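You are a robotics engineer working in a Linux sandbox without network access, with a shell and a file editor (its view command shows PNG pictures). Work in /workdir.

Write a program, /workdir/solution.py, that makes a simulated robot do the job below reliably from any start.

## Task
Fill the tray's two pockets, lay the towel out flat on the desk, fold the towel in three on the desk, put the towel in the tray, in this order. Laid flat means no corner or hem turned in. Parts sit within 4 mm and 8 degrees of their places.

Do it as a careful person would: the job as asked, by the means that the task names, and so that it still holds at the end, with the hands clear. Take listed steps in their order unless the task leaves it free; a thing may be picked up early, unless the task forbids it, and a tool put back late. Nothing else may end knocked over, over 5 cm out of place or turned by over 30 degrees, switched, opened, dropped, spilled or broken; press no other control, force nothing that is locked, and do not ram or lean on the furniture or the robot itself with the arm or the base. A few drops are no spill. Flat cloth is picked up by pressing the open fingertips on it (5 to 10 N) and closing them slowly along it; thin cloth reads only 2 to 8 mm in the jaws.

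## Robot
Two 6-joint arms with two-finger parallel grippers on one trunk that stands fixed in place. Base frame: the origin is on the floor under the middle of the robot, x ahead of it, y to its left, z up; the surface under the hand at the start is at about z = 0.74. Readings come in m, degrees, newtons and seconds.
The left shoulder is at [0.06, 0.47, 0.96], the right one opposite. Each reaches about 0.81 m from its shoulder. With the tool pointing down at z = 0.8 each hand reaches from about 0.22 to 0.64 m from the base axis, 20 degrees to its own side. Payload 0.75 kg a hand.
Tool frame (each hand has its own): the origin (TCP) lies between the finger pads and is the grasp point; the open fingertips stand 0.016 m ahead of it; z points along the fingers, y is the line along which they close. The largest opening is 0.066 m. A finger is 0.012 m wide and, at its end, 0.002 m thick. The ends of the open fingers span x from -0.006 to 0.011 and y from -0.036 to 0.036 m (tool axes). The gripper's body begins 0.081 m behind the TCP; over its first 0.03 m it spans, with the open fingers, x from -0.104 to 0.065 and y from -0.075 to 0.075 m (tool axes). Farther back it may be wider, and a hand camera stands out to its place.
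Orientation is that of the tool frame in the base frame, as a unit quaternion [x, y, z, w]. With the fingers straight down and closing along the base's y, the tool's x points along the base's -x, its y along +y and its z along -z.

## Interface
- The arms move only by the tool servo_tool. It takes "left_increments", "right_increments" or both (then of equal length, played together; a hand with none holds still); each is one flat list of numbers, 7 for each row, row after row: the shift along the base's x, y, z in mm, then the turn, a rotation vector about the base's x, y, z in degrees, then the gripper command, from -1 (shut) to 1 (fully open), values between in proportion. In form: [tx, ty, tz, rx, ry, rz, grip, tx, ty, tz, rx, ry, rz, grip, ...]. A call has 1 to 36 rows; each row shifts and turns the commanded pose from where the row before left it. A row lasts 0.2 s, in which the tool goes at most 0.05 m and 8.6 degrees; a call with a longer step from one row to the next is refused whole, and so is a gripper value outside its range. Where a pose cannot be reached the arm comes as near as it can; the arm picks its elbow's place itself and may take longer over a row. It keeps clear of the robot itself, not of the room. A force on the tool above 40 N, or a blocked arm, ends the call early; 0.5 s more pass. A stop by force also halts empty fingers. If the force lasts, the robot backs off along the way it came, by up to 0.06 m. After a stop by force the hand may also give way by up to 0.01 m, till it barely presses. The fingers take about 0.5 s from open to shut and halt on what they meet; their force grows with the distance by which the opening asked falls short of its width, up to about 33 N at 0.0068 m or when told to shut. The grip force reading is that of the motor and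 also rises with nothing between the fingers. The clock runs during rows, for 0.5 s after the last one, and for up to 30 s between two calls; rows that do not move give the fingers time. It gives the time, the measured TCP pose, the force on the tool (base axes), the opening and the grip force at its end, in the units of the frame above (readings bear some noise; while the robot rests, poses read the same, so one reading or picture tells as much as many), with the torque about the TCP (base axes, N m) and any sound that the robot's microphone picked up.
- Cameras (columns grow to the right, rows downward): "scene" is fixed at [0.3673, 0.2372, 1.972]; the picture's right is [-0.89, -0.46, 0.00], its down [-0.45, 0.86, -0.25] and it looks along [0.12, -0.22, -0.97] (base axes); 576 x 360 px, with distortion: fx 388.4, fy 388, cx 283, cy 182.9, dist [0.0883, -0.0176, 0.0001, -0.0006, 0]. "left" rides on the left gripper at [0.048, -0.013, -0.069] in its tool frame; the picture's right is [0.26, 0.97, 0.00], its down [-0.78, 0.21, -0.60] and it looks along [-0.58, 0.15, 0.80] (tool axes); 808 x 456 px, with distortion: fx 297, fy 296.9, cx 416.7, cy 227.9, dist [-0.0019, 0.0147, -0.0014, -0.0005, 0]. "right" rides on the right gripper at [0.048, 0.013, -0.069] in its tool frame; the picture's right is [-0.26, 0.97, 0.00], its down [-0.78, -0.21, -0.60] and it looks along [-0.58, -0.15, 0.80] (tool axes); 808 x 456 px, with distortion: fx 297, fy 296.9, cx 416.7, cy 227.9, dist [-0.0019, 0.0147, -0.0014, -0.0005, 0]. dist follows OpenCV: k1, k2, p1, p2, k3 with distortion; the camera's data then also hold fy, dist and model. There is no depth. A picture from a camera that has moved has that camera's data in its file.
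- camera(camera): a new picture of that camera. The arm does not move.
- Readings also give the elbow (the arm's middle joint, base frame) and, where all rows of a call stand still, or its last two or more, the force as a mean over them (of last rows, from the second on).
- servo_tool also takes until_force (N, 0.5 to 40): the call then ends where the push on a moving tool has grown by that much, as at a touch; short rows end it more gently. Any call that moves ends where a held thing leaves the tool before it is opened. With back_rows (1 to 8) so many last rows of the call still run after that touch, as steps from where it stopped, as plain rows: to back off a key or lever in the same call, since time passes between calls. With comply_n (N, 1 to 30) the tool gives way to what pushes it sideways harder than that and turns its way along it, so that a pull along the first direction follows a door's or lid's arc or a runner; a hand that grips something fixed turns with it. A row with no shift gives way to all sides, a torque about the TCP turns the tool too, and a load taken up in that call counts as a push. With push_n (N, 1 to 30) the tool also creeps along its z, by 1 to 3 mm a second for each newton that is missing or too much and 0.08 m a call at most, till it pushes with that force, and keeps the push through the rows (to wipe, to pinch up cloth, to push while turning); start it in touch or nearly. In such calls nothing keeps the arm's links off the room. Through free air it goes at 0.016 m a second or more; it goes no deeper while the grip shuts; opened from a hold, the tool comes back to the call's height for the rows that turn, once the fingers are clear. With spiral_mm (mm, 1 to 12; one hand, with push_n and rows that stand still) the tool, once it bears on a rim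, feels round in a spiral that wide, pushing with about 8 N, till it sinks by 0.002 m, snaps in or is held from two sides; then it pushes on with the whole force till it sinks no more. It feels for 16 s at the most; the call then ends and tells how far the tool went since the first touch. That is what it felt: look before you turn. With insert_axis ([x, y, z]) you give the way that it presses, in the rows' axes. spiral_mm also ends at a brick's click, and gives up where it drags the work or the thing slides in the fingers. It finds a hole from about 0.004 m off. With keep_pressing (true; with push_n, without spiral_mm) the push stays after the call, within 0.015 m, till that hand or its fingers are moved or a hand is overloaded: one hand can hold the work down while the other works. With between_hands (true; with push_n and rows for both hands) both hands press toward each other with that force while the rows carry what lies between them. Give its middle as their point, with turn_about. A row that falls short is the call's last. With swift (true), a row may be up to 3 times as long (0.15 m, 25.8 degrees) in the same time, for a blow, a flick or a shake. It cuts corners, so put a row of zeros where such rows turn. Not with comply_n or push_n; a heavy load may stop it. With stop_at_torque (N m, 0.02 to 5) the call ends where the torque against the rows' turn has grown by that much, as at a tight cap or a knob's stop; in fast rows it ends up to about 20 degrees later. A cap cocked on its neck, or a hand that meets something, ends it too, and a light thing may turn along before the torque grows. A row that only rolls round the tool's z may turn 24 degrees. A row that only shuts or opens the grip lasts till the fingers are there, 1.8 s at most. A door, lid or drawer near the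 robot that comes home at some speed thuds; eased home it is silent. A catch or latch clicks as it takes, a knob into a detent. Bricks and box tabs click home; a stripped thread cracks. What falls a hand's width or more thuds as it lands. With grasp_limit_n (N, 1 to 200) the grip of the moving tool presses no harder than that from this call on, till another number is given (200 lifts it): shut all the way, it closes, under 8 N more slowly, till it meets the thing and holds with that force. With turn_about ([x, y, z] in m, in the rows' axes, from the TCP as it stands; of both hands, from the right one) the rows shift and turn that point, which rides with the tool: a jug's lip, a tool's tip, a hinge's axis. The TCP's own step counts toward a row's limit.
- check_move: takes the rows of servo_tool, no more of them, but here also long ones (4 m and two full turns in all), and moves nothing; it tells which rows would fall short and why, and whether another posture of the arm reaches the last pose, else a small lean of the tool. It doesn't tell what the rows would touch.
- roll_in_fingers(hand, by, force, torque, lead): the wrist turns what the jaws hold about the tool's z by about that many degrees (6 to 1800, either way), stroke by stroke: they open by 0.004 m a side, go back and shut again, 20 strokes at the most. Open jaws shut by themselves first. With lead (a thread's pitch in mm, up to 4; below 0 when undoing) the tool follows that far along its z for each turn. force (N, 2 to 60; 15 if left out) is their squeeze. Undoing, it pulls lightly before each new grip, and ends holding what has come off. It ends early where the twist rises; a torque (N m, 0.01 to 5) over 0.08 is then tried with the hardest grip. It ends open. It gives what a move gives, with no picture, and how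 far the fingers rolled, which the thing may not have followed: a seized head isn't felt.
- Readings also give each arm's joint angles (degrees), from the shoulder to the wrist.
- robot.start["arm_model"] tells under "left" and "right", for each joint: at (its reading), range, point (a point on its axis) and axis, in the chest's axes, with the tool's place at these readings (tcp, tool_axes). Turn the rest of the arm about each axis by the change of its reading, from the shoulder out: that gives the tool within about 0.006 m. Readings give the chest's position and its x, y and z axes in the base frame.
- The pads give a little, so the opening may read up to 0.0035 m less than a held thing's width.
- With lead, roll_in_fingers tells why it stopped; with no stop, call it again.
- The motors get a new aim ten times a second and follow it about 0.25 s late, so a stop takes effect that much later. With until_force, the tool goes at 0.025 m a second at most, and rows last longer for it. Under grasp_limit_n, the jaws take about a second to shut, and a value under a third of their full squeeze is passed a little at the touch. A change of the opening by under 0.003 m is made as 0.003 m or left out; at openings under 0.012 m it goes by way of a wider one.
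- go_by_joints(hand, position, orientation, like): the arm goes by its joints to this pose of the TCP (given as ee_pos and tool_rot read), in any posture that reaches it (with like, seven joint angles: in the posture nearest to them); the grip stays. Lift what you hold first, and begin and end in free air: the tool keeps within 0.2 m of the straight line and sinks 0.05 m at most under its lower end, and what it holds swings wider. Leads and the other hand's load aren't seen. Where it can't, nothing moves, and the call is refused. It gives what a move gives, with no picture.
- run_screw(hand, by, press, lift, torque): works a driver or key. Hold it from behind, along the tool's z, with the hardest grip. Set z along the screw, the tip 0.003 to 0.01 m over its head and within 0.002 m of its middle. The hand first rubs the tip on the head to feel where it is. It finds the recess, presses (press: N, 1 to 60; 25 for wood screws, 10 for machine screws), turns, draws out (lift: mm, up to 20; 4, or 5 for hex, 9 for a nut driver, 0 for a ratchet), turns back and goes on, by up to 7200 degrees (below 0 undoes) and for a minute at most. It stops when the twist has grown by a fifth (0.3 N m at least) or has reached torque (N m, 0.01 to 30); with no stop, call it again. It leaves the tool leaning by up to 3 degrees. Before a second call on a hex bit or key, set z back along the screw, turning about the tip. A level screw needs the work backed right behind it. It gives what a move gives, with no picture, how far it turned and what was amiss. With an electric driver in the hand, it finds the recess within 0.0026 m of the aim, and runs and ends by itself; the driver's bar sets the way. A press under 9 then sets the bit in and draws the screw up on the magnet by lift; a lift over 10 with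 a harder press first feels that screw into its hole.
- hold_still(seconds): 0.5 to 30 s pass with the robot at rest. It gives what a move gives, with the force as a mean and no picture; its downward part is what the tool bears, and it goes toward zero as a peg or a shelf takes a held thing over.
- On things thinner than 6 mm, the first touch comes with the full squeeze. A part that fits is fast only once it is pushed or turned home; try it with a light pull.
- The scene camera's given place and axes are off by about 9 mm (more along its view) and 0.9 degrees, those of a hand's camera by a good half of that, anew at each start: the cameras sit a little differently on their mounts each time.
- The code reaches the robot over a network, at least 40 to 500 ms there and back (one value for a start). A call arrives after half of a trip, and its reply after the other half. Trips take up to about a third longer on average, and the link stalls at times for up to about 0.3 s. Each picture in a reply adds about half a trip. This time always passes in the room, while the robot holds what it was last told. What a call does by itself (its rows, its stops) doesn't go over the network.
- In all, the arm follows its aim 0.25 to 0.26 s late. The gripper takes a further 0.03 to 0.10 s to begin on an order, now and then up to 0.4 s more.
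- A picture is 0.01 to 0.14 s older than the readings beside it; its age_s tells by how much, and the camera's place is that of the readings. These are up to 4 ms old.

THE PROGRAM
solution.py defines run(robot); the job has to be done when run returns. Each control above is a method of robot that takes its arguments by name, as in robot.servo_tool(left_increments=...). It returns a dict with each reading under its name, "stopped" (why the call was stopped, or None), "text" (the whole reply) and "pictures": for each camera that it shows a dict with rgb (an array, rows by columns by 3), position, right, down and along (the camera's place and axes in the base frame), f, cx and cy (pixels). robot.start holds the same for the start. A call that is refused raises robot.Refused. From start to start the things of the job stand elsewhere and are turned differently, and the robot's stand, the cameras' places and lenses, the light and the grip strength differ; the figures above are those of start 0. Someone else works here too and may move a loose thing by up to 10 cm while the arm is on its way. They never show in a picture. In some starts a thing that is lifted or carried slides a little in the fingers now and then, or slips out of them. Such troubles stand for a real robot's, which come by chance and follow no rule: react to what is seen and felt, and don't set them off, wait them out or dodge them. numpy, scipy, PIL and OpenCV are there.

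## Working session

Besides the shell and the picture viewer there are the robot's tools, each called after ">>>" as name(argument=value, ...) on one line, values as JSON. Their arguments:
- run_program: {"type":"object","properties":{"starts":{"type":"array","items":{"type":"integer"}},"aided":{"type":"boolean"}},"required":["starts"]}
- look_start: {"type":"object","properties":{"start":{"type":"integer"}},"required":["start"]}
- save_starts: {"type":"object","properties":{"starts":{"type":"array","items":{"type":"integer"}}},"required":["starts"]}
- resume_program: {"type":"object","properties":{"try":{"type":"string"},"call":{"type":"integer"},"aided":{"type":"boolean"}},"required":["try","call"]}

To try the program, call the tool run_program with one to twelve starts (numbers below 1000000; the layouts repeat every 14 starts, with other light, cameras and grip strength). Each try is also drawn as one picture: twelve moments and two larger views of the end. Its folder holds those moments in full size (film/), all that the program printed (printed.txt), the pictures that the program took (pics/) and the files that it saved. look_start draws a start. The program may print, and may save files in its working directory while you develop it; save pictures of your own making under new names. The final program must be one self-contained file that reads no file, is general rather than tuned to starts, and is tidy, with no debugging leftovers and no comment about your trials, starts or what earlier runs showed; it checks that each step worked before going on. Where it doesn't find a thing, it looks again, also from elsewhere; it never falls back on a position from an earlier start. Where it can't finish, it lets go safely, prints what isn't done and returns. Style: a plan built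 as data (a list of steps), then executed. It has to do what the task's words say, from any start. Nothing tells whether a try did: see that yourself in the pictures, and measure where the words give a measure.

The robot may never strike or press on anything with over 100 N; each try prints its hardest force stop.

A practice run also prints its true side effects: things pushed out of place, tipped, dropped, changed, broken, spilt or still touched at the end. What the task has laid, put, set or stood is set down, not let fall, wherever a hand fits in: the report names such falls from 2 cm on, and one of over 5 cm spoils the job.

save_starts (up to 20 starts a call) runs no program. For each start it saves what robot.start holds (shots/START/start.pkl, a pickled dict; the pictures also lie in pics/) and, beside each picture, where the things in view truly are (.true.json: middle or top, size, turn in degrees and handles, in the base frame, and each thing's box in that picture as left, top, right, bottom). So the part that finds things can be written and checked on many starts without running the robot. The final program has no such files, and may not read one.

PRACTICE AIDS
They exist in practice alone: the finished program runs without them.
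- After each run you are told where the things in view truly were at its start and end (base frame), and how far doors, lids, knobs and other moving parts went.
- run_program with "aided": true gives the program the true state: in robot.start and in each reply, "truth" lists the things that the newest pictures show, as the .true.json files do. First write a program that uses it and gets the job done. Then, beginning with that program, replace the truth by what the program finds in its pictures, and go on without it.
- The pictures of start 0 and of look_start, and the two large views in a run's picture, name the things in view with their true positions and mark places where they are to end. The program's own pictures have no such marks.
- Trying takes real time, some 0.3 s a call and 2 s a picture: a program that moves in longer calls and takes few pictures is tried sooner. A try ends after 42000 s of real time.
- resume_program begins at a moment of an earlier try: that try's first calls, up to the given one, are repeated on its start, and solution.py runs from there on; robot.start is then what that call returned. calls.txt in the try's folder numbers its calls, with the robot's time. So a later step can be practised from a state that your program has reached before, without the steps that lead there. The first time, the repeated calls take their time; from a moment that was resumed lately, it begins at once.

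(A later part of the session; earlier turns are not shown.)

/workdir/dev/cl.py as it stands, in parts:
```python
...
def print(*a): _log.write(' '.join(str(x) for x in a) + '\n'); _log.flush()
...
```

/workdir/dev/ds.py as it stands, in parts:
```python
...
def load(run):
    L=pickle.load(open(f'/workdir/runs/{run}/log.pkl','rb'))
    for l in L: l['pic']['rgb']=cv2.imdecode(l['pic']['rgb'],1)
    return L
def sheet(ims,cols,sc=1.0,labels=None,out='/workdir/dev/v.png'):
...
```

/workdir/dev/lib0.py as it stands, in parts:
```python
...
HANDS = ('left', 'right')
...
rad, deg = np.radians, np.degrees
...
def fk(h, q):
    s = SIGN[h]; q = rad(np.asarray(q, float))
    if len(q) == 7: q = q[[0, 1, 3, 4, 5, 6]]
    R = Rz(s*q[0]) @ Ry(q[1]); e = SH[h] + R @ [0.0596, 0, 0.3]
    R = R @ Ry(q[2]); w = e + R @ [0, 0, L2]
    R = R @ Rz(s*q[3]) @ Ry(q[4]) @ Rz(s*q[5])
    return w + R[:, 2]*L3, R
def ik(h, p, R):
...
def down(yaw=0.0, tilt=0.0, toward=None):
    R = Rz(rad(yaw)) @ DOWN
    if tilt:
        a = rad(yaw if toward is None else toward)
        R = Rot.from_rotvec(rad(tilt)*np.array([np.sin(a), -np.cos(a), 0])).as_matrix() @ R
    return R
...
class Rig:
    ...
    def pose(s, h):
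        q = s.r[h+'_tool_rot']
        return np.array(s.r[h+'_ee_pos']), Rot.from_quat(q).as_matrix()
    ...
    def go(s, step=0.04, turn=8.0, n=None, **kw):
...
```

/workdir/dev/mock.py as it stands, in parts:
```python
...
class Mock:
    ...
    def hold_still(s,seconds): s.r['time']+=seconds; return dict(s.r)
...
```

```bash
cd /workdir; cat dev/fit.py dev/fit4.py dev/ds.py dev/gm.py dev/mock.py | head -330
```

```text
import sys; sys.path.insert(0,'/workdir/dev')
from lib0 import *
from ov import mk
from mont import mont
from scipy.optimize import least_squares
from scipy.ndimage import map_coordinates, gaussian_filter
G0=dict(zb=0.767,xb=0.317,rx=0.284,ry=-0.288,rr=0.022,sx=0.284,sy=-0.372,sa=0.0152,sb=0.036,zp=0.765,dx0=.199,dx1=.799,dy0=-.49,dy1=.51)
def seg(a,b,out,n):
    a,b=np.array(a,float),np.array(b,float); t=np.linspace(0.04,0.96,n)[:,None]
    return a+(b-a)*t, np.tile(unit(b-a),(n,1)), np.tile(np.array(out,float),(n,1))
def model(G,cp):
    # returns points, tangents, direction toward the light side, tag
    S=[];x0,x1,y0,y1=.245,.645,-.435,-.235
    def add(s,tag): S.append(s+(np.full(len(s[0]),tag),))
    add(seg((x0,y0,.74 if cp[0]<x0 else .774),(x0,y1,.74 if cp[0]<x0 else .774),(-1,0,0),25),0)
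    add(seg((x1,y0,.74 if cp[0]>x1 else .774),(x1,y1,.74 if cp[0]>x1 else .774),(1,0,0),25),0)
    add(seg((x0,y0,.74 if cp[1]<y0 else .774),(x1,y0,.74 if cp[1]<y0 else .774),(0,-1,0),40),0)
    add(seg((x0,y1,.74 if cp[1]>y1 else .774),(x1,y1,.74 if cp[1]>y1 else .774),(0,1,0),40),0)
    a0,a1,b0,b1=G['dx0'],G['dx1'],G['dy0'],G['dy1']
    add(seg((a0,b0,.74),(a0,b1,.74),(1,0,0),60),1);add(seg((a1,b0,.74),(a1,b1,.74),(-1,0,0),60),1)
    add(seg((a0,b0,.74),(a1,b0,.74),(0,1,0),40),1);add(seg((a0,.51,.74),(a1,.51,.74),(0,-1,0),40),1)
    if cp[0]<G['xb']+.02 and cp[1]<-.1: add(seg((G['xb'],y0+.02,G['zb']),(G['xb'],y1-.02,G['zb']),(-1,0,0),25),2)
    if cp[1]<-.2 and cp[0]<.4:
        a=np.linspace(0,2*np.pi,30,endpoint=False);u=np.c_[np.cos(a),np.sin(a),0*a]
        add((np.array([G['rx'],G['ry'],G['zp']])+G['rr']*u,np.c_[-np.sin(a),np.cos(a),0*a],u),3)
        a0,a1,b0,b1,z=G['sx']-G['sa'],G['sx']+G['sa'],G['sy']-G['sb'],G['sy']+G['sb'],G['zp']
        add(seg((a0,b0,z),(a0,b1,z),(-1,0,0),12),4);add(seg((a1,b0,z),(a1,b1,z),(1,0,0),12),4)
        add(seg((a0,b0,z),(a1,b0,z),(0,-1,0),8),4);add(seg((a0,b1,z),(a1,b1,z),(0,1,0),8),4)
    return [np.concatenate([s[i] for s in S]) for i in range(4)]
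def moved(c,x):
    d=mk(c.__dict__); d.R=c.R@Rot.from_rotvec(x[:3]).as_matrix(); d.p=c.p+c.R@x[3:6]; return d
def finger_mask(rgbs):
    m=np.max([cv2.GaussianBlur(r,(0,0),2).max(2) for r in rgbs],0)
    m=np.sort([cv2.GaussianBlur(r,(0,0),2).max(2) for r in rgbs],0)[-2]<105
    m[:130]=0
    return cv2.dilate(cv2.morphologyEx(m.astype(np.uint8),cv2.MORPH_OPEN,np.ones((3,3))),np.ones((13,13)))>0
def feat(rgb):
    f=rgb.astype(np.float32); return gaussian_filter(f[...,0]+f[...,1]-1.5*f[...,2],0.8)
def match(c,F,fm,M,rng):
    P,T,O,tag=M; n=(P-c.p)@c.R
    ok=(n[:,2]>.03)&(np.abs(n[:,0])<1.5*n[:,2])&(np.abs(n[:,1])<.85*n[:,2])
    # desk edges hidden by the tray
    d=c.p-P; q=P+d*(0.034/d[:,2:3]); 
    hid=np.zeros(len(P),bool)
    for f in (.3,.6,1.1):
        q=P+d*(f*0.034/d[:,2:3]); hid|=(tag==1)&(q[:,0]>.24)&(q[:,0]<.65)&(q[:,1]>-.44)&(q[:,1]<-.23)
    ok&=~hid
    idx=np.nonzero(ok)[0]; uv=c.proj(P[idx]); t=c.proj(P[idx]+1e-4*T[idx])-uv; t/=np.linalg.norm(t,axis=1)[:,None]
    nr=np.c_[-t[:,1],t[:,0]]; nr*=np.sign(((c.proj(P[idx]+1e-4*O[idx])-uv)*nr).sum(1))[:,None]
    s=np.arange(-rng,rng+.01,.5); X=uv[:,None]+s[None,:,None]*nr[:,None]
    g=0
    for k in (-2,0,2):
        Y=X+k*t[:,None]; v=map_coordinates(F,[Y[...,1],Y[...,0]],order=1,mode='nearest'); g=g+np.gradient(v,axis=1)
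    bad=map_coordinates(fm.astype(np.uint8),[X[...,1],X[...,0]],order=0,cval=1)>0
    g[bad]=0; j=g.argmax(1); gm=g.max(1); k=(gm>8)&(j>0)&(j<len(s)-1)&(~bad[:,len(s)//2])
    j=np.clip(j,1,len(s)-2); r=np.arange(len(j)); a,b,cc=g[r,j-1],g[r,j],g[r,j+1]
    off=s[j]+.5*np.clip(.5*(a-cc)/(a-2*b+cc-1e-9),-.5,.5)
    return idx[k],(uv+off[:,None]*nr)[k],nr[k]
def fit(c0,fm,G,x=None):
    F=feat(c0.rgb); best=None
    inits=[np.zeros(6)] if x is None else [x]
    if x is None: inits+=[np.array([a,b,0,0,0,0]) for a in (-.05,0,.05) for b in (-.05,0,.05) if a or b]
    for x0 in inits:
        xx=x0.copy()
        for rng in ((25,16,10,6,4,3) if x is None else (4,3)):
            c=moved(c0,xx); M=model(G,c.p); idx,uv,nr=match(c,F,fm,M,rng)
            def res(x): return np.r_[((moved(c0,x).proj(M[0][idx])-uv)*nr).sum(1),x[:3]/.1,x[3:]/.02]
            o=least_squares(res,xx,loss='cauchy',f_scale=max(.5,rng/6),max_nfev=25,x_scale='jac'); xx=o.x
        sc=(np.abs(res(xx)[:-6])<1).sum()
        if best is None or sc>best[0]: best=(sc,xx,idx,uv,nr,np.sqrt(np.diag(np.linalg.inv(o.jac.T@o.jac)))*.5,c.p)
    return best
if __name__=='__main__':
    out={}
    for s in (1,2,3,4):
        log=pickle.load(open(f'runs/004_start{s}/log.pkl','rb'))
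        fm={h:finger_mask([l['cam']['rgb'] for l in log if l['h']==h]) for h in HANDS}
        for i,l in enumerate(log):
            out[s,i]=fit(mk(l['cam']),fm[l['h']],G0)
    pickle.dump(out,open('dev/fit1.pkl','wb'))
    keys=[(s,i) for s in (1,2,3,4) for i in (0,1,2,3,4,6)]
    cams={s:pickle.load(open(f'runs/004_start{s}/log.pkl','rb')) for s in (1,2,3,4)}
    fms={s:finger_mask([l['cam']['rgb'] for l in cams[s] if l['h']=='right']) for s in cams}
    G=dict(G0);names=list(G)
    for it in range(4):
        def res(v):
            Gv=dict(zip(names,v[:len(names)]));r=[]
            for k,key in enumerate(keys):
                sc,xx,idx,uv,nr,_,cp=out[key]; c0=mk(cams[key[0]][key[1]]['cam'])
                r.append(((moved(c0,v[len(names)+6*k:][:6]).proj(model(dict(Gv,xb=Gv['xb']),cp)[0][idx])-uv)*nr).sum(1))
            return np.concatenate(r)
        o=least_squares(res,np.r_[[G[n] for n in names],np.concatenate([out[k][1] for k in keys])],loss='cauchy',f_scale=1,max_nfev=15,x_scale='jac')
        G=dict(zip(names,o.x))
        if it==3: print({k:round(float(v),4) for k,v in G.items()},np.median(np.abs(o.fun)),len(o.fun))
        for k,key in enumerate(keys): out[key]=fit(mk(cams[key[0]][key[1]]['cam']),fms[key[0]],G,o.x[len(names)+6*k:][:6])
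    pickle.dump((out,G),open('dev/fit2.pkl','wb'))
    for (s,i),b in out.items():
        l=cams[s][i];c0=mk(l['cam']);c=moved(c0,b[1]);Rt=Rot.from_quat(l['r'][l['h']+'_tool_rot']).as_matrix()
        print(s,i,l['h'][0],b[0],len(b[2]),'rot(tool)',np.round(deg(Rt.T@Rot.from_matrix(c.R@c0.R.T).as_rotvec()),1),'dp(tool)',np.round(1000*Rt.T@(c.p-c0.p),1),'sd %.2f %.1f'%(deg(b[5][:3].max()),1000*b[5][3:].max()),np.round(l['r'][l['h']+'_joint angles'])[[0,1,3,4,5,6]])
import sys; sys.path.insert(0,'/workdir/dev')
from fit3 import *
def corr(l,v,mode):
    h=l['h'];q=np.array(l['r'][h+'_joint angles'])[[0,1,3,4,5,6]];ax,pt,tau=frames(h,q);c=mk(l['cam'])
    Rt=Rot.from_quat(l['r'][h+'_tool_rot']).as_matrix();tcp=np.array(l['r'][h+'_ee_pos'])
    dq=v[:6].copy()
    if 'g' in mode: dq[[1,2,4]]+=v[12:15]*tau[[1,2,4]]/np.array([5,3,.5])
    p=c.p+Rt@v[9:12];R=Rot.from_rotvec(Rt@v[6:9]).as_matrix()@c.R;t=tcp.copy()
    for j in range(5,-1,-1):
        o=pt[j]
        if 'T' in mode and j>=3: o=tcp
        if 'n' in mode and j<3: continue
        D=Rot.from_rotvec(ax[j]*dq[j]).as_matrix();p=o+D@(p-o);t=o+D@(t-o);R=D@R
    if 'B' in mode: p=p+v[24:27];t=t+v[24:27]
    c.p,c.R=p,R;c.t=t-tcp;return c
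sig[24:]=.008
for s in (1,2,3,4):
    log=pickle.load(open(f'runs/004_start{s}/log.pkl','rb'))
    I=[0,1,2,3,4,5,6,7,8]
    M={i:model(G,out[s,i][6])[0][out[s,i][2]] for i in I}
    for mode in ('B','nB','T','TB','TnB'):
        def rr(v): return [((corr(log[i],v*sig,mode).proj(M[i])-out[s,i][3])*out[s,i][4]).sum(1) for i in I]
        o=least_squares(lambda v:np.r_[np.concatenate(rr(v))*2,v],np.zeros(27),loss='soft_l1',max_nfev=25)
        v=o.x*sig
        print(s,mode.ljust(3),'%5.0f'%o.cost,np.round([np.median(np.abs(r)) for r in rr(o.x)],1),'dq',np.round(deg(v[:6]),1),'mnt',np.round(deg(v[6:9]),1),np.round(v[9:12]*1e3,1),'B',np.round(v[24:]*1e3),'tcp',*[np.round(1e3*corr(log[i],v,mode).t).astype(int) for i in (1,6,8)])
import pickle, cv2, numpy as np, os
def load(run):
    L=pickle.load(open(f'/workdir/runs/{run}/log.pkl','rb'))
    for l in L: l['pic']['rgb']=cv2.imdecode(l['pic']['rgb'],1)
    return L
def sheet(ims,cols,sc=1.0,labels=None,out='/workdir/dev/v.png'):
    ims=[cv2.resize(np.ascontiguousarray(i[...,::-1]),None,fx=sc,fy=sc,interpolation=cv2.INTER_AREA if sc<1 else cv2.INTER_CUBIC) for i in ims]
    H=max(i.shape[0] for i in ims);W=max(i.shape[1] for i in ims)
    ims=[cv2.copyMakeBorder(i,0,H-i.shape[0],0,W-i.shape[1],cv2.BORDER_CONSTANT) for i in ims]
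    if labels:
        for i,t in zip(ims,labels): cv2.putText(i,str(t),(3,12),0,.42,(0,255,255),1)
    while len(ims)%cols: ims.append(ims[0]*0)
    cv2.imwrite(out,np.vstack([np.hstack(ims[i:i+cols]) for i in range(0,len(ims),cols)]))
# usage: gm.py cols scale x0 x1 files...  -> dev/v.png (cropped columns x0:x1)
import sys,cv2,numpy as np,os
cols,sc,x0,x1=int(sys.argv[1]),float(sys.argv[2]),int(sys.argv[3]),int(sys.argv[4])
if os.path.exists('/workdir/dev/v.png'): os.remove('/workdir/dev/v.png')
ims=[]
for f in sys.argv[5:]:
    im=cv2.imread(f)
    if im.shape[1]!=808: 
        k=min((x1-x0)/im.shape[1],456/im.shape[0]); t=cv2.resize(im,None,fx=k,fy=k); im=np.zeros((456,x1-x0,3),np.uint8); im[:t.shape[0],:t.shape[1]]=t[:456,:x1-x0]
    else: im=im[:,x0:x1]
    im=cv2.resize(im,None,fx=sc,fy=sc,interpolation=cv2.INTER_AREA)
    p=f.split('/'); cv2.putText(im,(p[1].split('start')[-1]+':' if 'start' in f else '')+p[-1][:-4],(3,12),0,0.42,(0,255,255),1); ims.append(im)
while len(ims)%cols: ims.append(ims[0]*0)
cv2.imwrite('/workdir/dev/v.png',np.vstack([np.hstack(ims[i:i+cols]) for i in range(0,len(ims),cols)]))
import sys, pickle, runpy, numpy as np
sys.path.insert(0,'/workdir/dev')
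from lib0 import *
import json
class Mock:
    class Refused(Exception): pass
    def __init__(s, n, fakes):
        s.start=pickle.load(open(f'/workdir/shots/{n}/start.pkl','rb')); s.start['truth']=json.load(open(f'/workdir/shots/{n}/pics/000_scene.true.json'))['things']
        s.r={k:v for k,v in s.start.items()}; s.r['text']=''; s.fakes=fakes
        s.P={h:(np.array(s.r[h+'_ee_pos']),Rot.from_quat(s.r[h+'_tool_rot']).as_matrix()) for h in HANDS}; s.q={h:ik(h,*s.P[h]) for h in HANDS}; s.nc=0
    def fake(s,tag):
        oc=np.array(s.fakes[tag],float); sys.stdout.write(f'{tag} t={s.r["time"]:.1f}\n'); return oc,oc.mean(0)
    def servo_tool(s,**kw):
        s.nc+=1
        for h in HANDS:
            if h+'_increments' not in kw: continue
            rows=np.array(kw[h+'_increments']).reshape(-1,7); assert len(rows)<=36
            p,R=s.P[h]; msg=set()
            for r in rows:
                assert np.linalg.norm(r[:3])<=50.01*(3 if kw.get('swift') else 1) and np.linalg.norm(r[3:6])<=8.6*(3 if kw.get('swift') else 1) and abs(r[6])<=1.0001,r
                p=p+r[:3]/1000; R=Rot.from_rotvec(rad(r[3:6])).as_matrix()@R; q=ik(h,p,R)
                if q is None: msg.add('reach'); continue
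                if q[4]>124 or q[4]<15 or abs(q[3])>170 or abs(q[5])>170 or q[1]>70 or q[2]>170: msg.add('limit %s'%np.round(q,-1))
                if np.abs(q-s.q[h]).max()>35: msg.add('jump')
                s.q[h]=q
                low=min((p+R@np.array(c))[2] for c in [(x,y,-.081) for x in (-.104,.065) for y in (-.04,.04)]+[(0,.075,-.081),(0,-.075,-.081),(.068,0,-.06)])
                if low<0.748: msg.add('body low %.2f'%low)
            if msg: sys.stdout.write(f'call {s.nc} {h} {p.round(3)} {sorted(msg)[:4]}\n')
            s.P[h]=(p,R); s.r[h+'_ee_pos']=[p[0],p[1],max(p[2],0.756)]; s.r[h+'_tool_rot']=Rot.from_matrix(R).as_quat()
        s.r['time']+=len(rows)*.2+.7; return dict(s.r)
    def camera(s,camera): return dict(s.start)
    def hold_still(s,seconds): s.r['time']+=seconds; return dict(s.r)
    def check_move(s,**kw): return {'text':''}
```

View /workdir/start0/pics/000_scene.png

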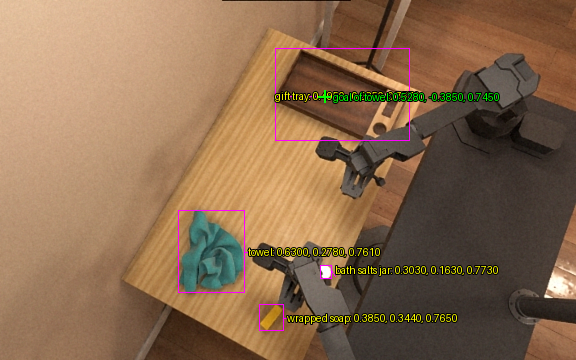

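```bash
cd /workdir; cat > /tmp/a.py <<'E'
import sys; sys.path.insert(0,'dev')
from ds import *
L=load('009_start30')
print([(i,l['tag'],l['h'][0]) for i,l in enumerate(L)])
sheet([l['pic']['rgb'] for l in L[:20]],4,0.5,[f"{i}{l['h']}" for i,l in enumerate(L[:20])])
for t in L[0]['truth']: print(t)
E
python3 /tmp/a.py
```

```text
[(0, 'survey', 's'), (1, 'survey', 'l'), (2, 'survey', 'r'), (3, 'survey', 'l'), (4, 'survey', 'r'), (5, 'survey', 'l'), (6, 'survey', 'r'), (7, 'survey', 'l'), (8, 'survey', 'r'), (9, 'survey', 'l'), (10, 'survey', 'r'), (11, 'survey', 'l'), (12, 'survey', 'r'), (13, 'survey', 'l'), (14, 'survey', 'r'), (15, 'survey', 'l'), (16, 'survey', 'r'), (17, 'survey', 'l'), (18, 'survey', 'r'), (19, 'survey2', 's'), (20, 'soapLhigh', 'l'), (21, 'soapLhover', 'l'), (22, 'soapLaround', 'l'), (23, 'soapLshut', 'l'), (24, 'soapLlift', 'l'), (25, 'soapLcarry', 'l'), (26, 'soapLdown', 'l'), (27, 'soapLleft', 'l'), (28, 'soapRhigh', 'r'), (29, 'soapRhover', 'r'), (30, 'soapRaround', 'r'), (31, 'soapRshut', 'r'), (32, 'soapRlift', 'r'), (33, 'soapover', 'r'), (34, 'soapmiddown', 'r'), (35, 'soapindown', 'r'), (36, 'soapdone', 'r'), (37, 'soapcheck', 'r'), (38, 'jarLhigh', 'l'), (39, 'jarLhover', 'l'), (40, 'jarLaround', 'l'), (41, 'jarLshut', 'l'), (42, 'jarLlift', 'l'), (43, 'jarLcarry', 'l'), (44, 'jarLdown', 'l'), (45, 'jarLleft', 'l'), (46, 'jarRhigh', 'r'), (47, 'jarRhover', 'r'), (48, 'jarRaround', 'r'), (49, 'jarRshut', 'r'), (50, 'jarRlift', 'r'), (51, 'jarover', 'r'), (52, 'jarover', 'r'), (53, 'jarmiddown', 'r'), (54, 'jarindown', 'r'), (55, 'jardone', 'r'), (56, 'jarcheck', 'r')]
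{'name': 'bath salts jar', 'centre': [0.344, 0.301, 0.773], 'size': [0.042, 0.042, 0.067], 'yaw': 113.0, 'tilt': 0, 'foot_top_z': [0.74, 0.807]}
{'name': 'wrapped soap', 'centre': [0.343, 0.421, 0.765], 'size': [0.07, 0.028, 0.05], 'yaw': -51.0, 'tilt': 0, 'foot_top_z': [0.74, 0.79]}
{'name': 'towel', 'centre': [0.55, 0.368, 0.759], 'corners': [[0.589, 0.264, 0.749], [0.695, 0.3, 0.743], [0.566, 0.48, 0.743], [0.437, 0.342, 0.753]], 'top_z': 0.799, 'own_corners': [[0.528, 0.442, 0.743], [0.452, 0.323, 0.743], [0.695, 0.3, 0.743], [0.498, 0.439, 0.76]], 'lies_open': 0.31}
{'name': 'desk', 'top': [0.499, 0.01, 0.74], 'size': [0.98, 0.588], 'yaw': -90.0}
{'name': 'tray', 'top': [0.478, -0.335, 0.745], 'size': [0.188, 0.322], 'yaw': -90.0}
{'name': 'gift tray', 'centre': [0.445, -0.335, 0.757], 'size': [0.2, 0.4, 0.034], 'yaw': -90.0, 'tilt': 0, 'foot_top_z': [0.74, 0.774]}
```

View /workdir/dev/v.png

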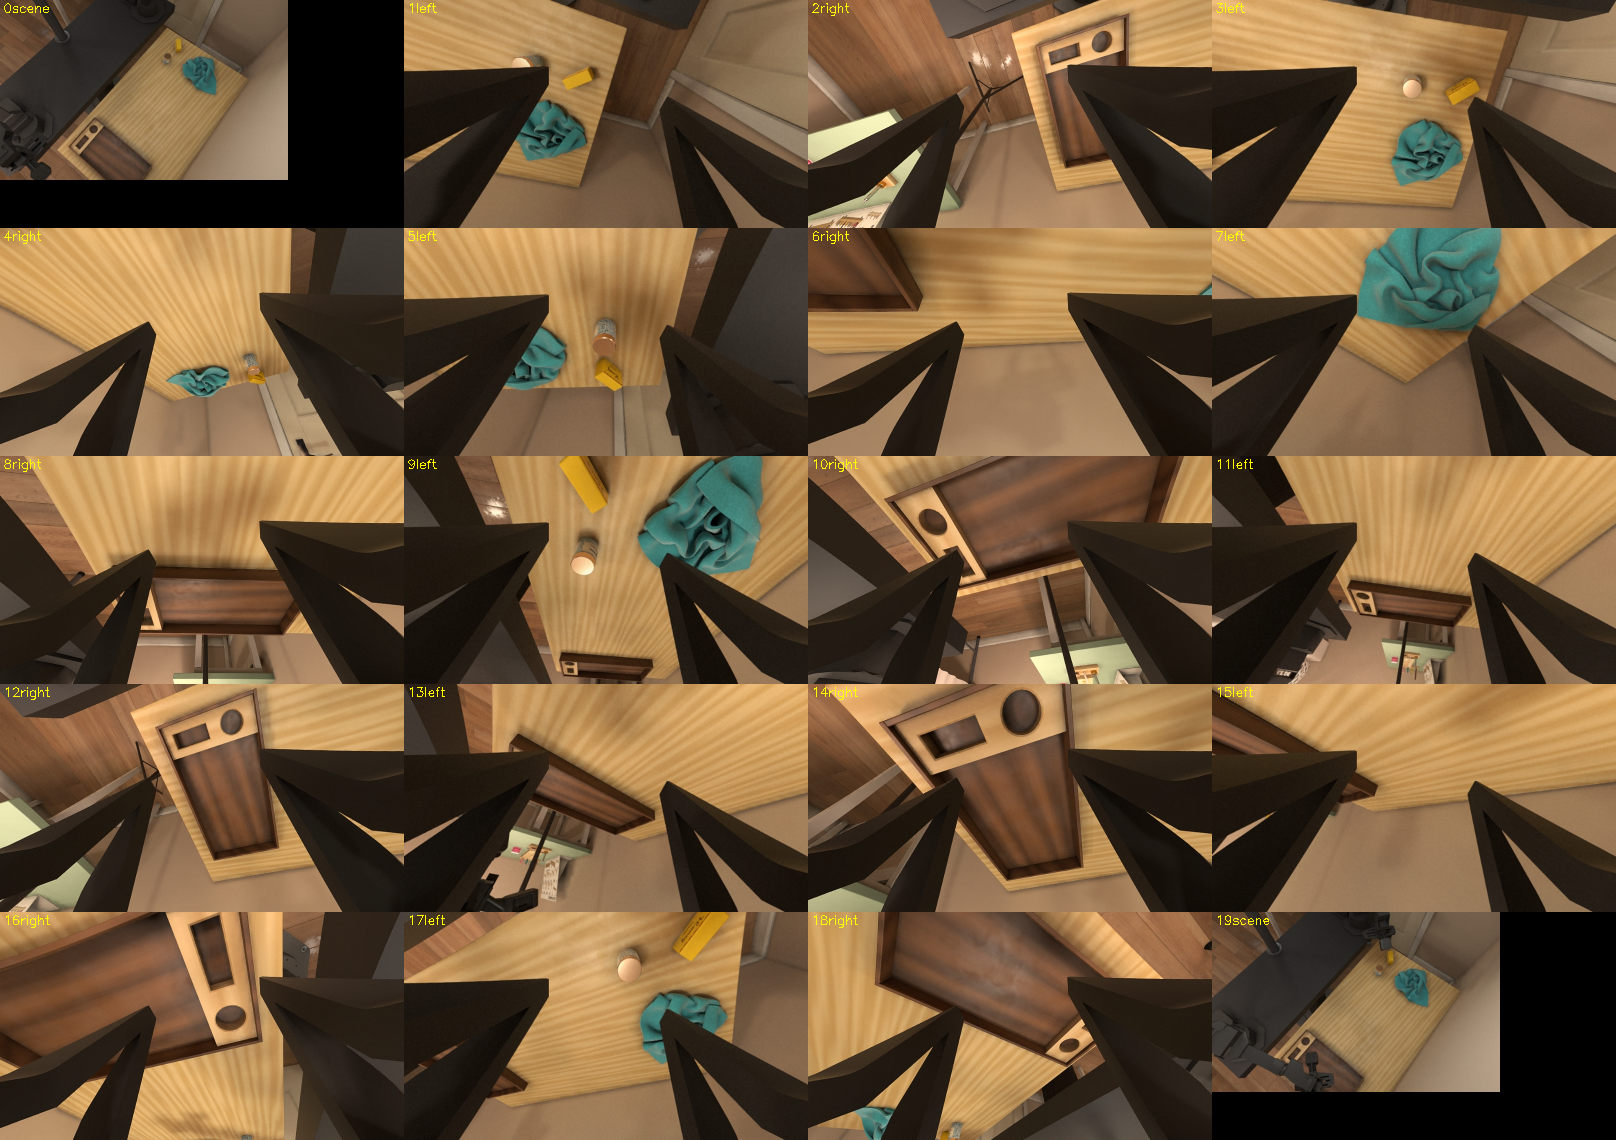

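```bash
cd /workdir; cat > dev/e7.py <<'E'
LOG = []
def run(robot):
    try: main(robot)
    except Exception: print(traceback.format_exc())
    pickle.dump(LOG, open('log.pkl', 'wb'))
def main(robot):
    g = Rig(robot); rng = np.random.default_rng(1)
    def rec(tag):
        LOG.append(dict(tag=tag, t=g.r['time'], cmd=dict(g.cmd), pose={h: g.pose(h) for h in HANDS}, q={h: g.r[h + '_joint angles'] for h in HANDS}, F={h: g.r[h + '_ft_force'] for h in HANDS}))
    rec('start')
    for L, R in ((([0.33, 0.25, 0.9], down(-30)), ([0.29, -0.33, 0.87], down(90))), (([0.62, 0.14, 0.88], down(-90, 15, -30)), ([0.62, -0.14, 0.88], down(90, 15, 30))), (([0.3, 0.14, 0.86], down(-90, 12)), ([0.3, -0.14, 0.86], down(90, 12)))):
        g.go(left=L, right=R); rec('go')
        for s in (0.5, 1, 2):
            g.r = robot.hold_still(seconds=s); rec('hold')
        q0 = {h: ik(h, *g.cmd[h]) for h in HANDS}
        for i in range(26):
            sd = 0.6 if i < 16 else 1.5
            g.go(**{h: fk(h, q0[h] + sd*rng.normal(size=6)) for h in HANDS}, n=[1 if i % 2 else 3]); rec('step')
            if i % 4 == 0: g.r = robot.hold_still(seconds=1); rec('hold')
E
cat dev/lib0.py dev/cl.py dev/e7.py > solution.py
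```

```text
(no output)
```

>>> run_program(starts=[20,21,22])

```text
start 20: the program ran to its end; ended at 53 s after 41 calls; force stops 0; side effects: none; picture: runs/010_start20/film.png
truly, at the start (base frame, m): bath salts jar middle [0.374, 0.338, 0.773], turned -149.0 degrees; wrapped soap middle [0.351, 0.402, 0.765], turned 5.0 degrees; towel middle [0.549, 0.338, 0.759], its own corners [[0.559, 0.407, 0.743], [0.448, 0.333, 0.743], [0.635, 0.192, 0.743], [0.592, 0.441, 0.753]], 32% lying open; desk top [0.499, 0.01, 0.74], turned -90.0 degrees; tray top [0.478, -0.335, 0.745], turned -90.0 degrees; gift tray middle [0.445, -0.335, 0.757], turned -90.0 degrees
truly, at the end (base frame, m): bath salts jar middle [0.374, 0.338, 0.773], turned -149.0 degrees; wrapped soap middle [0.351, 0.402, 0.765], turned 5.0 degrees; towel middle [0.549, 0.338, 0.759], its own corners [[0.559, 0.407, 0.743], [0.448, 0.333, 0.743], [0.635, 0.192, 0.743], [0.592, 0.441, 0.753]], 32% lying open; desk top [0.499, 0.01, 0.74], turned -90.0 degrees; tray top [0.478, -0.335, 0.745], turned -90.0 degrees; gift tray middle [0.445, -0.335, 0.757], turned -90.0 degrees

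start 21: the program ran to its end; ended at 52 s after 41 calls; force stops 0; side effects: none; picture: runs/010_start21/film.png
truly, at the start (base frame, m): bath salts jar middle [0.226, 0.287, 0.773], turned -133.0 degrees; wrapped soap middle [0.308, 0.324, 0.765], turned -34.0 degrees; towel middle [0.487, 0.305, 0.76], its own corners [[0.51, 0.372, 0.743], [0.387, 0.316, 0.743], [0.574, 0.177, 0.743], [0.484, 0.396, 0.76]], 29% lying open; desk top [0.449, 0.01, 0.74], turned -90.0 degrees; tray top [0.428, -0.335, 0.745], turned -90.0 degrees; gift tray middle [0.395, -0.335, 0.757], turned -90.0 degrees
truly, at the end (base frame, m): bath salts jar middle [0.226, 0.287, 0.773], turned -133.0 degrees; wrapped soap middle [0.308, 0.324, 0.765], turned -34.0 degrees; towel middle [0.487, 0.305, 0.76], its own corners [[0.51, 0.372, 0.743], [0.387, 0.316, 0.743], [0.574, 0.177, 0.743], [0.484, 0.396, 0.76]], 29% lying open; desk top [0.449, 0.01, 0.74], turned -90.0 degrees; gift tray middle [0.395, -0.335, 0.757], turned -90.0 degrees

start 22: the program ran to its end; ended at 68 s after 41 calls; force stops 0; side effects: none; picture: runs/010_start22/film.png
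truly, at the start (base frame, m): bath salts jar middle [0.268, 0.32, 0.773], turned 138.0 degrees; wrapped soap middle [0.344, 0.433, 0.765], turned 58.0 degrees; towel middle [0.458, 0.356, 0.758], its own corners [[0.379, 0.374, 0.743], [0.361, 0.32, 0.744], [0.596, 0.259, 0.743], [0.465, 0.484, 0.743]], 33% lying open; desk top [0.449, 0.01, 0.74], turned -90.0 degrees; tray top [0.428, -0.335, 0.745], turned -90.0 degrees; gift tray middle [0.395, -0.335, 0.757], turned -90.0 degrees
truly, at the end (base frame, m): bath salts jar middle [0.268, 0.32, 0.773], turned 138.0 degrees; wrapped soap middle [0.344, 0.433, 0.765], turned 58.0 degrees; towel middle [0.458, 0.356, 0.758], its own corners [[0.379, 0.374, 0.743], [0.361, 0.32, 0.744], [0.596, 0.259, 0.743], [0.465, 0.484, 0.743]], 33% lying open; desk top [0.449, 0.01, 0.74], turned -90.0 degrees; gift tray middle [0.395, -0.335, 0.757], turned -90.0 degrees
```

```bash
cd /workdir; cat runs/010_start20/log.txt | tail -8; cat > /tmp/a.py <<'E'
import sys; sys.path.insert(0,'dev')
from lib0 import *
L=pickle.load(open('runs/010_start20/log.pkl','rb'))
np.set_printoptions(precision=2, suppress=True, linewidth=200, formatter={'float':lambda x:'%5.2f'%x})
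h='right';pq=None
for l in L:
    qc=ik(h,*l['cmd'][h]);q=ik(h,*l['pose'][h])
    if pq is not None: print(l['tag'].ljust(5),'dcmd',qc-pc,'dq',q-pq,'lag',qc-q)
    pq,pc=q,qc
E
python3 /tmp/a.py
```

```text
  File "solution.py", line 166, in run
    try: main(robot)
         ~~~~^^^^^^^
  File "solution.py", line 181, in main
    g.go(**{h: fk(h, q0[h] + sd*rng.normal(size=6)) for h in HANDS}, n=[1 if i % 2 else 3]); rec('step')
                     ~~~~~~^~~~~~~~~~~~~~~~~~~~~~~
TypeError: unsupported operand type(s) for +: 'NoneType' and 'float'

go    dcmd [-24.85 -39.46 77.93  0.07 -39.80 -114.39] dq [-24.69 -39.43 75.71  1.58 -35.79 -114.82] lag [-0.16 -0.04  2.22 -1.51 -4.01  0.43]
hold  dcmd [ 0.00  0.00  0.00  0.00  0.00  0.00] dq [-0.15 -0.03  0.08  0.02 -0.15 -0.49] lag [-0.01 -0.01  2.14 -1.53 -3.86  0.92]
hold  dcmd [ 0.00  0.00  0.00  0.00  0.00  0.00] dq [-0.06 -0.04  0.07 -0.00 -0.03 -0.06] lag [ 0.05  0.03  2.08 -1.53 -3.83  0.98]
hold  dcmd [ 0.00  0.00  0.00  0.00  0.00  0.00] dq [-0.02 -0.03  0.06  0.00 -0.03  0.14] lag [ 0.07  0.06  2.01 -1.53 -3.80  0.83]
step  dcmd [-0.32  0.35  0.22  0.18  0.02  0.33] dq [-0.76 -0.06  0.29  0.26 -0.16 -0.44] lag [ 0.51  0.47  1.94 -1.62 -3.62  1.60]
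hold  dcmd [ 0.00  0.00  0.00  0.00  0.00  0.00] dq [-0.06  0.06 -0.04  0.10  0.12 -0.12] lag [ 0.56  0.41  1.98 -1.71 -3.74  1.71]
step  dcmd [-0.15 -0.50 -0.21 -0.34  0.76  0.28] dq [-0.16  0.00  0.00 -0.08  0.22  0.13] lag [ 0.57 -0.10  1.76 -1.98 -3.20  1.86]
step  dcmd [ 1.74 -0.51 -0.23  1.39 -0.39 -0.21] dq [ 1.38 -0.52 -0.02  0.80 -0.03  0.18] lag [ 0.94 -0.08  1.55 -1.38 -3.56  1.47]
step  dcmd [-1.31  0.10  0.17 -1.17 -0.37 -0.70] dq [-0.78 -0.00  0.02 -0.74 -0.50 -0.67] lag [ 0.40  0.02  1.69 -1.81 -3.42  1.44]
step  dcmd [ 0.57 -0.08  0.61 -0.07 -0.77  0.12] dq [-0.08 -0.11  0.34 -0.20 -0.51 -0.13] lag [ 1.05  0.05  1.96 -1.68 -3.68  1.68]
hold  dcmd [ 0.00  0.00  0.00  0.00  0.00  0.00] dq [ 0.00 -0.02  0.05  0.00 -0.03  0.00] lag [ 1.05  0.07  1.91 -1.68 -3.65  1.68]
step  dcmd [-0.39  1.10 -1.54  0.16  1.48  0.01] dq [-0.03  0.49 -0.67  0.10  1.15 -0.07] lag [ 0.69  0.68  1.04 -1.62 -3.33  1.76]
step  dcmd [-0.21 -0.72  1.45 -0.04 -1.71 -0.54] dq [-0.10 -0.02  0.35  0.09 -1.02 -0.50] lag [ 0.58 -0.02  2.15 -1.75 -4.02  1.72]
step  dcmd [ 0.59  0.42 -0.52 -0.27  1.61 -0.63] dq [ 0.07  0.07 -0.01 -0.44  1.16 -0.46] lag [ 1.10  0.33  1.64 -1.58 -3.57  1.55]
step  dcmd [-0.60  0.25  0.79  0.39 -1.16  0.44] dq [ 0.05  0.03  0.29  0.21 -0.88  0.08] lag [ 0.45  0.54  2.13 -1.41 -3.85  1.91]
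hold  dcmd [ 0.00  0.00  0.00  0.00  0.00  0.00] dq [-0.08  0.08 -0.04  0.10  0.10 -0.14] lag [ 0.53  0.46  2.18 -1.50 -3.96  2.05]
step  dcmd [ 0.10 -0.39 -1.16  0.05 -0.09  1.31] dq [-0.01 -0.07 -0.25  0.11 -0.39  1.38] lag [ 0.64  0.14  1.27 -1.56 -3.66  1.99]
step  dcmd [-0.77  0.35 -0.08 -0.59  0.41 -0.08] dq [-0.37  0.02 -0.00 -0.46  0.01  0.40] lag [ 0.24  0.47  1.19 -1.69 -3.26  1.51]
step  dcmd [ 0.75 -1.03 -0.15  1.18  0.18 -0.35] dq [ 0.01 -0.28 -0.08  0.73  0.39 -0.10] lag [ 0.98 -0.29  1.12 -1.24 -3.47  1.26]
step  dcmd [ 0.50  0.32  0.02 -1.41 -0.20  1.01] dq [ 0.48 -0.02 -0.09 -0.96 -0.10  0.58] lag [ 1.00  0.05  1.23 -1.69 -3.57  1.69]
hold  dcmd [ 0.00  0.00  0.00  0.00  0.00  0.00] dq [ 0.08  0.00 -0.08 -0.14  0.05  0.17] lag [ 0.91  0.05  1.31 -1.55 -3.62  1.52]
step  dcmd [-0.88  0.49  1.05  0.94  1.42 -0.85] dq [-0.36 -0.05  0.31  0.96  1.26 -0.77] lag [ 0.40  0.60  2.06 -1.58 -3.46  1.44]
step  dcmd [-0.62  0.36 -0.76 -1.10 -0.80  0.66] dq [-0.66  0.32  0.12 -0.70 -0.58 -0.08] lag [ 0.43  0.64  1.17 -1.98 -3.68  2.19]
step  dcmd [ 0.53 -0.45 -0.59  0.81 -0.66 -0.05] dq [ 0.07 -0.01 -0.16  0.21 -0.86  0.42] lag [ 0.90  0.21  0.74 -1.38 -3.48  1.71]
step  dcmd [ 1.29 -1.65  3.68  2.93 -1.32 -0.18] dq [ 1.08 -1.68  2.76  2.72 -1.38 -0.00] lag [ 1.10  0.24  1.66 -1.18 -3.42  1.54]
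hold  dcmd [ 0.00  0.00  0.00  0.00  0.00  0.00] dq [ 0.03 -0.04  0.05  0.00 -0.01  0.03] lag [ 1.07  0.28  1.61 -1.18 -3.41  1.50]
step  dcmd [-0.07  0.63 -3.10 -3.88  1.40 -2.32] dq [ 0.01  0.18 -2.64 -3.10  1.64 -2.22] lag [ 0.99  0.73  1.14 -1.95 -3.65  1.41]
step  dcmd [-1.24  0.77 -0.64  0.06 -1.70  2.53] dq [-0.83  0.75 -0.72 -0.09 -1.48  1.32] lag [ 0.58  0.75  1.22 -1.80 -3.87  2.62]
step  dcmd [ 1.12  0.59 -1.12  1.95  0.85 -2.47] dq [ 0.80  0.72 -0.98  1.42  0.45 -0.86] lag [ 0.89  0.63  1.08 -1.28 -3.47  1.02]
step  dcmd [-2.94  0.54  1.59 -0.67  0.54  1.60] dq [-2.30  0.54  0.63 -0.19  0.71  0.65] lag [ 0.25  0.62  2.04 -1.75 -3.64  1.97]
hold  dcmd [ 0.00  0.00  0.00  0.00  0.00  0.00] dq [-0.15  0.08 -0.09  0.05  0.26 -0.10] lag [ 0.40  0.54  2.12 -1.81 -3.90  2.07]
step  dcmd [ 2.98 -1.27 -0.76  0.44 -2.13 -1.46] dq [ 2.22 -0.41  0.05  0.11 -2.03 -0.79] lag [ 1.16 -0.32  1.31 -1.48 -4.01  1.41]
step  dcmd [-1.61  0.84 -2.39  3.72  1.59  0.45] dq [-0.94  0.02 -2.18  3.61  1.10 -0.12] lag [ 0.49  0.51  1.10 -1.37 -3.52  1.97]
step  dcmd [ 0.52  0.23  2.32 -3.99  1.35  0.08] dq [-0.04  0.08  1.27 -3.42  1.57 -0.11] lag [ 1.04  0.65  2.15 -1.94 -3.74  2.16]
step  dcmd [ 0.62 -0.33  0.19  0.34  2.38  0.55] dq [ 0.52  0.06  0.44 -0.29  2.02  0.96] lag [ 1.15  0.26  1.90 -1.31 -3.39  1.75]
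hold  dcmd [ 0.00  0.00  0.00  0.00  0.00  0.00] dq [-0.08 -0.02  0.07  0.13 -0.02 -0.16] lag [ 1.23  0.27  1.83 -1.44 -3.37  1.91]
step  dcmd [ 1.96 -0.39  1.66  0.43 -3.13  2.62] dq [ 2.09 -0.02  1.37  0.55 -2.55  2.58] lag [ 1.10 -0.10  2.12 -1.56 -3.94  1.96]Traceback (most recent call last):
  File "/tmp/a.py", line 8, in <module>
    if pq is not None: print(l['tag'].ljust(5),'dcmd',qc-pc,'dq',q-pq,'lag',qc-q)
                                                      ~~^~~
TypeError: unsupported operand type(s) for -: 'NoneType' and 'float'
```

```bash
cd /workdir; cat > /tmp/a.py <<'E'
import sys; sys.path.insert(0,'dev')
from lib0 import *
from scipy.optimize import least_squares
np.set_printoptions(precision=2, suppress=True, linewidth=200, formatter={'float':lambda x:'%5.2f'%x})
for s in (20,21,22):
  L=pickle.load(open(f'runs/010_start{s}/log.pkl','rb'))[1:37]
  for h in HANDS:
    C=np.array([ik(h,*l['cmd'][h]) for l in L]);Q=np.array([ik(h,*l['pose'][h]) for l in L])
    out=[]
    for j in range(6):
        def f(x): return np.clip(Q[3:-1,j],C[4:,j]-x[0]-x[1],C[4:,j]-x[0]+x[1])-Q[4:,j]
        o=least_squares(f,[(C-Q)[:,j].mean(),.3]); out.append([*o.x,o.fun.std()])
    out=np.array(out); print(s,h[0],'b',out[:,0],'d',out[:,1],'res',out[:,2])
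    print('     dp',1000*np.mean([l['cmd'][h][0]-l['pose'][h][0] for l in L],0),'dR',deg(np.mean([Rot.from_matrix(l['cmd'][h][1]@l['pose'][h][1].T).as_rotvec() for l in L],0)),'jointreading-ik',np.mean([np.array(l['q'][h])[[0,1,3,4,5,6]] for l in L],0)-Q.mean(0),np.std(np.array([np.array(l['q'][h])[[0,1,3,4,5,6]] for l in L])-Q,0))
L=pickle.load(open(f'runs/010_start20/log.pkl','rb'));print(L[0]['pose'],L[0]['q'])
E
python3 /tmp/a.py; head -c 1500 runs/010_start20/calls.txt
```

```text
20 l b [ 0.26  0.78 -0.91 -0.50  0.05  0.50] d [ 0.34  0.55  0.38  0.15  0.12  0.32] res [ 0.10  0.08  0.12  0.15  0.17  0.16]
     dp [ 2.40 -2.79 -2.02] dR [ 0.43 -0.11 -0.10] jointreading-ik [-0.00  0.02 -0.04  0.04  0.06 -0.06] [ 0.04  0.03  0.04  0.07  0.05  0.07]
20 r b [ 0.74  0.28  1.56 -1.57 -3.59  1.72] d [ 0.33  0.39  0.47  0.23  0.13  0.29] res [ 0.09  0.09  0.12  0.13  0.17  0.21]
     dp [ 1.44 -0.64 -8.14] dR [-0.25 -2.09 -0.01] jointreading-ik [ 0.02  0.02 -0.02 -0.05  0.02 -0.00] [ 0.05  0.04  0.05  0.06  0.08  0.10]
21 l b [ 0.24  0.28 -0.45 -0.43 -0.10  0.36] d [ 0.35  0.62  0.44  0.20  0.12  0.42] res [ 0.11  0.08  0.10  0.12  0.16  0.13]
     dp [ 1.29 -1.88 -0.85] dR [ 0.29 -0.23 -0.17] jointreading-ik [-0.01  0.01 -0.03  0.01  0.05 -0.07] [ 0.04  0.05  0.06  0.05  0.08  0.07]
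21 r b [ 1.01  0.47  0.82 -1.42 -3.19  1.76] d [ 0.36  0.43  0.42  0.14  0.16  0.35] res [ 0.13  0.10  0.14  0.15  0.20  0.18]
     dp [ 3.50  2.54 -5.61] dR [-0.06 -2.18  0.01] jointreading-ik [ 0.01  0.00 -0.01 -0.05  0.02 -0.00] [ 0.05  0.04  0.05  0.06  0.06  0.09]
22 l b [ 0.24  0.72 -1.06 -0.13  0.42  0.20] d [ 0.32  0.58  0.46  0.16  0.14  0.23] res [ 0.10  0.10  0.13  0.14  0.16  0.15]
     dp [ 1.41 -3.38 -0.94] dR [ 0.26  0.20 -0.12] jointreading-ik [ 0.01  0.03 -0.02  0.01  0.06 -0.04] [ 0.05  0.05  0.06  0.06  0.06  0.07]
22 r b [ 1.07  0.49  0.98 -1.73 -3.26  2.18] d [ 0.27  0.46  0.49  0.24  0.18  0.21] res [ 0.16  0.12  0.12  0.17  0.18  0.26]
     dp [ 2.64  1.58 -6.94] dR [-0.36 -2.15 -0.15] jointreading-ik [ 0.00  0.01 -0.02 -0.02  0.02 -0.01] [ 0.05  0.04  0.05  0.06  0.06  0.10]
{'left': (array([ 0.40,  0.28,  1.05]), array([[-1.00,  0.00, -0.02],
       [ 0.00,  1.00,  0.01],
       [ 0.02,  0.01, -1.00]])), 'right': (array([ 0.35, -0.04,  0.96]), array([[-1.00, -0.01, -0.01],
       [-0.01,  1.00, -0.02],
       [ 0.01, -0.02, -1.00]]))} {'left': [29.0, 7.4, 0.0, 81.6, 0.0, 92.2, 28.8], 'right': [56.1, 35.8, 0.0, 55.9, 0.0, 89.7, 55.7]}
1 3.0 s servo_tool
2 4.0 s hold_still
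3 5.6 s hold_still
4 8.2 s hold_still
5 9.4 s servo_tool
6 11.0 s hold_still
7 11.7 s servo_tool
8 12.9 s servo_tool
9 13.7 s servo_tool
10 14.8 s servo_tool
11 16.4 s hold_still
12 17.3 s servo_tool
13 18.4 s servo_tool
14 19.2 s servo_tool
15 20.4 s servo_tool
16 21.9 s hold_still
17 22.7 s servo_tool
18 23.9 s servo_tool
19 24.6 s servo_tool
20 25.9 s servo_tool
21 27.4 s hold_still
22 28.2 s servo_tool
23 29.6 s servo_tool
24 30.4 s servo_tool
25 31.6 s servo_tool
26 33.2 s hold_still
27 33.9 s servo_tool
28 35.1 s servo_tool
29 35.9 s servo_tool
30 37.0 s servo_tool
31 38.6 s hold_still
32 39.4 s servo_tool
33 40.5 s servo_tool
34 41.3 s servo_tool
35 42.5 s servo_tool
36 44.0 s hold_still
37 44.8 s servo_tool
38 47.6 s servo_tool
39 48.8 s hold_still
40 50.3 s hold_still
41 52.9 s hold_still
```

```bash
cd /workdir
cat > /tmp/a.py <<'E'
import sys; sys.path.insert(0,'dev')
from ds import *
L=load('009_start30')
g=lambda im:(255*(im/255.)**0.45).astype(np.uint8)
sheet([g(L[i]['pic']['rgb']) for i in (15,3,25,33)],2,1.0)
E
python3 /tmp/a.py
```

```text
(no output)
```

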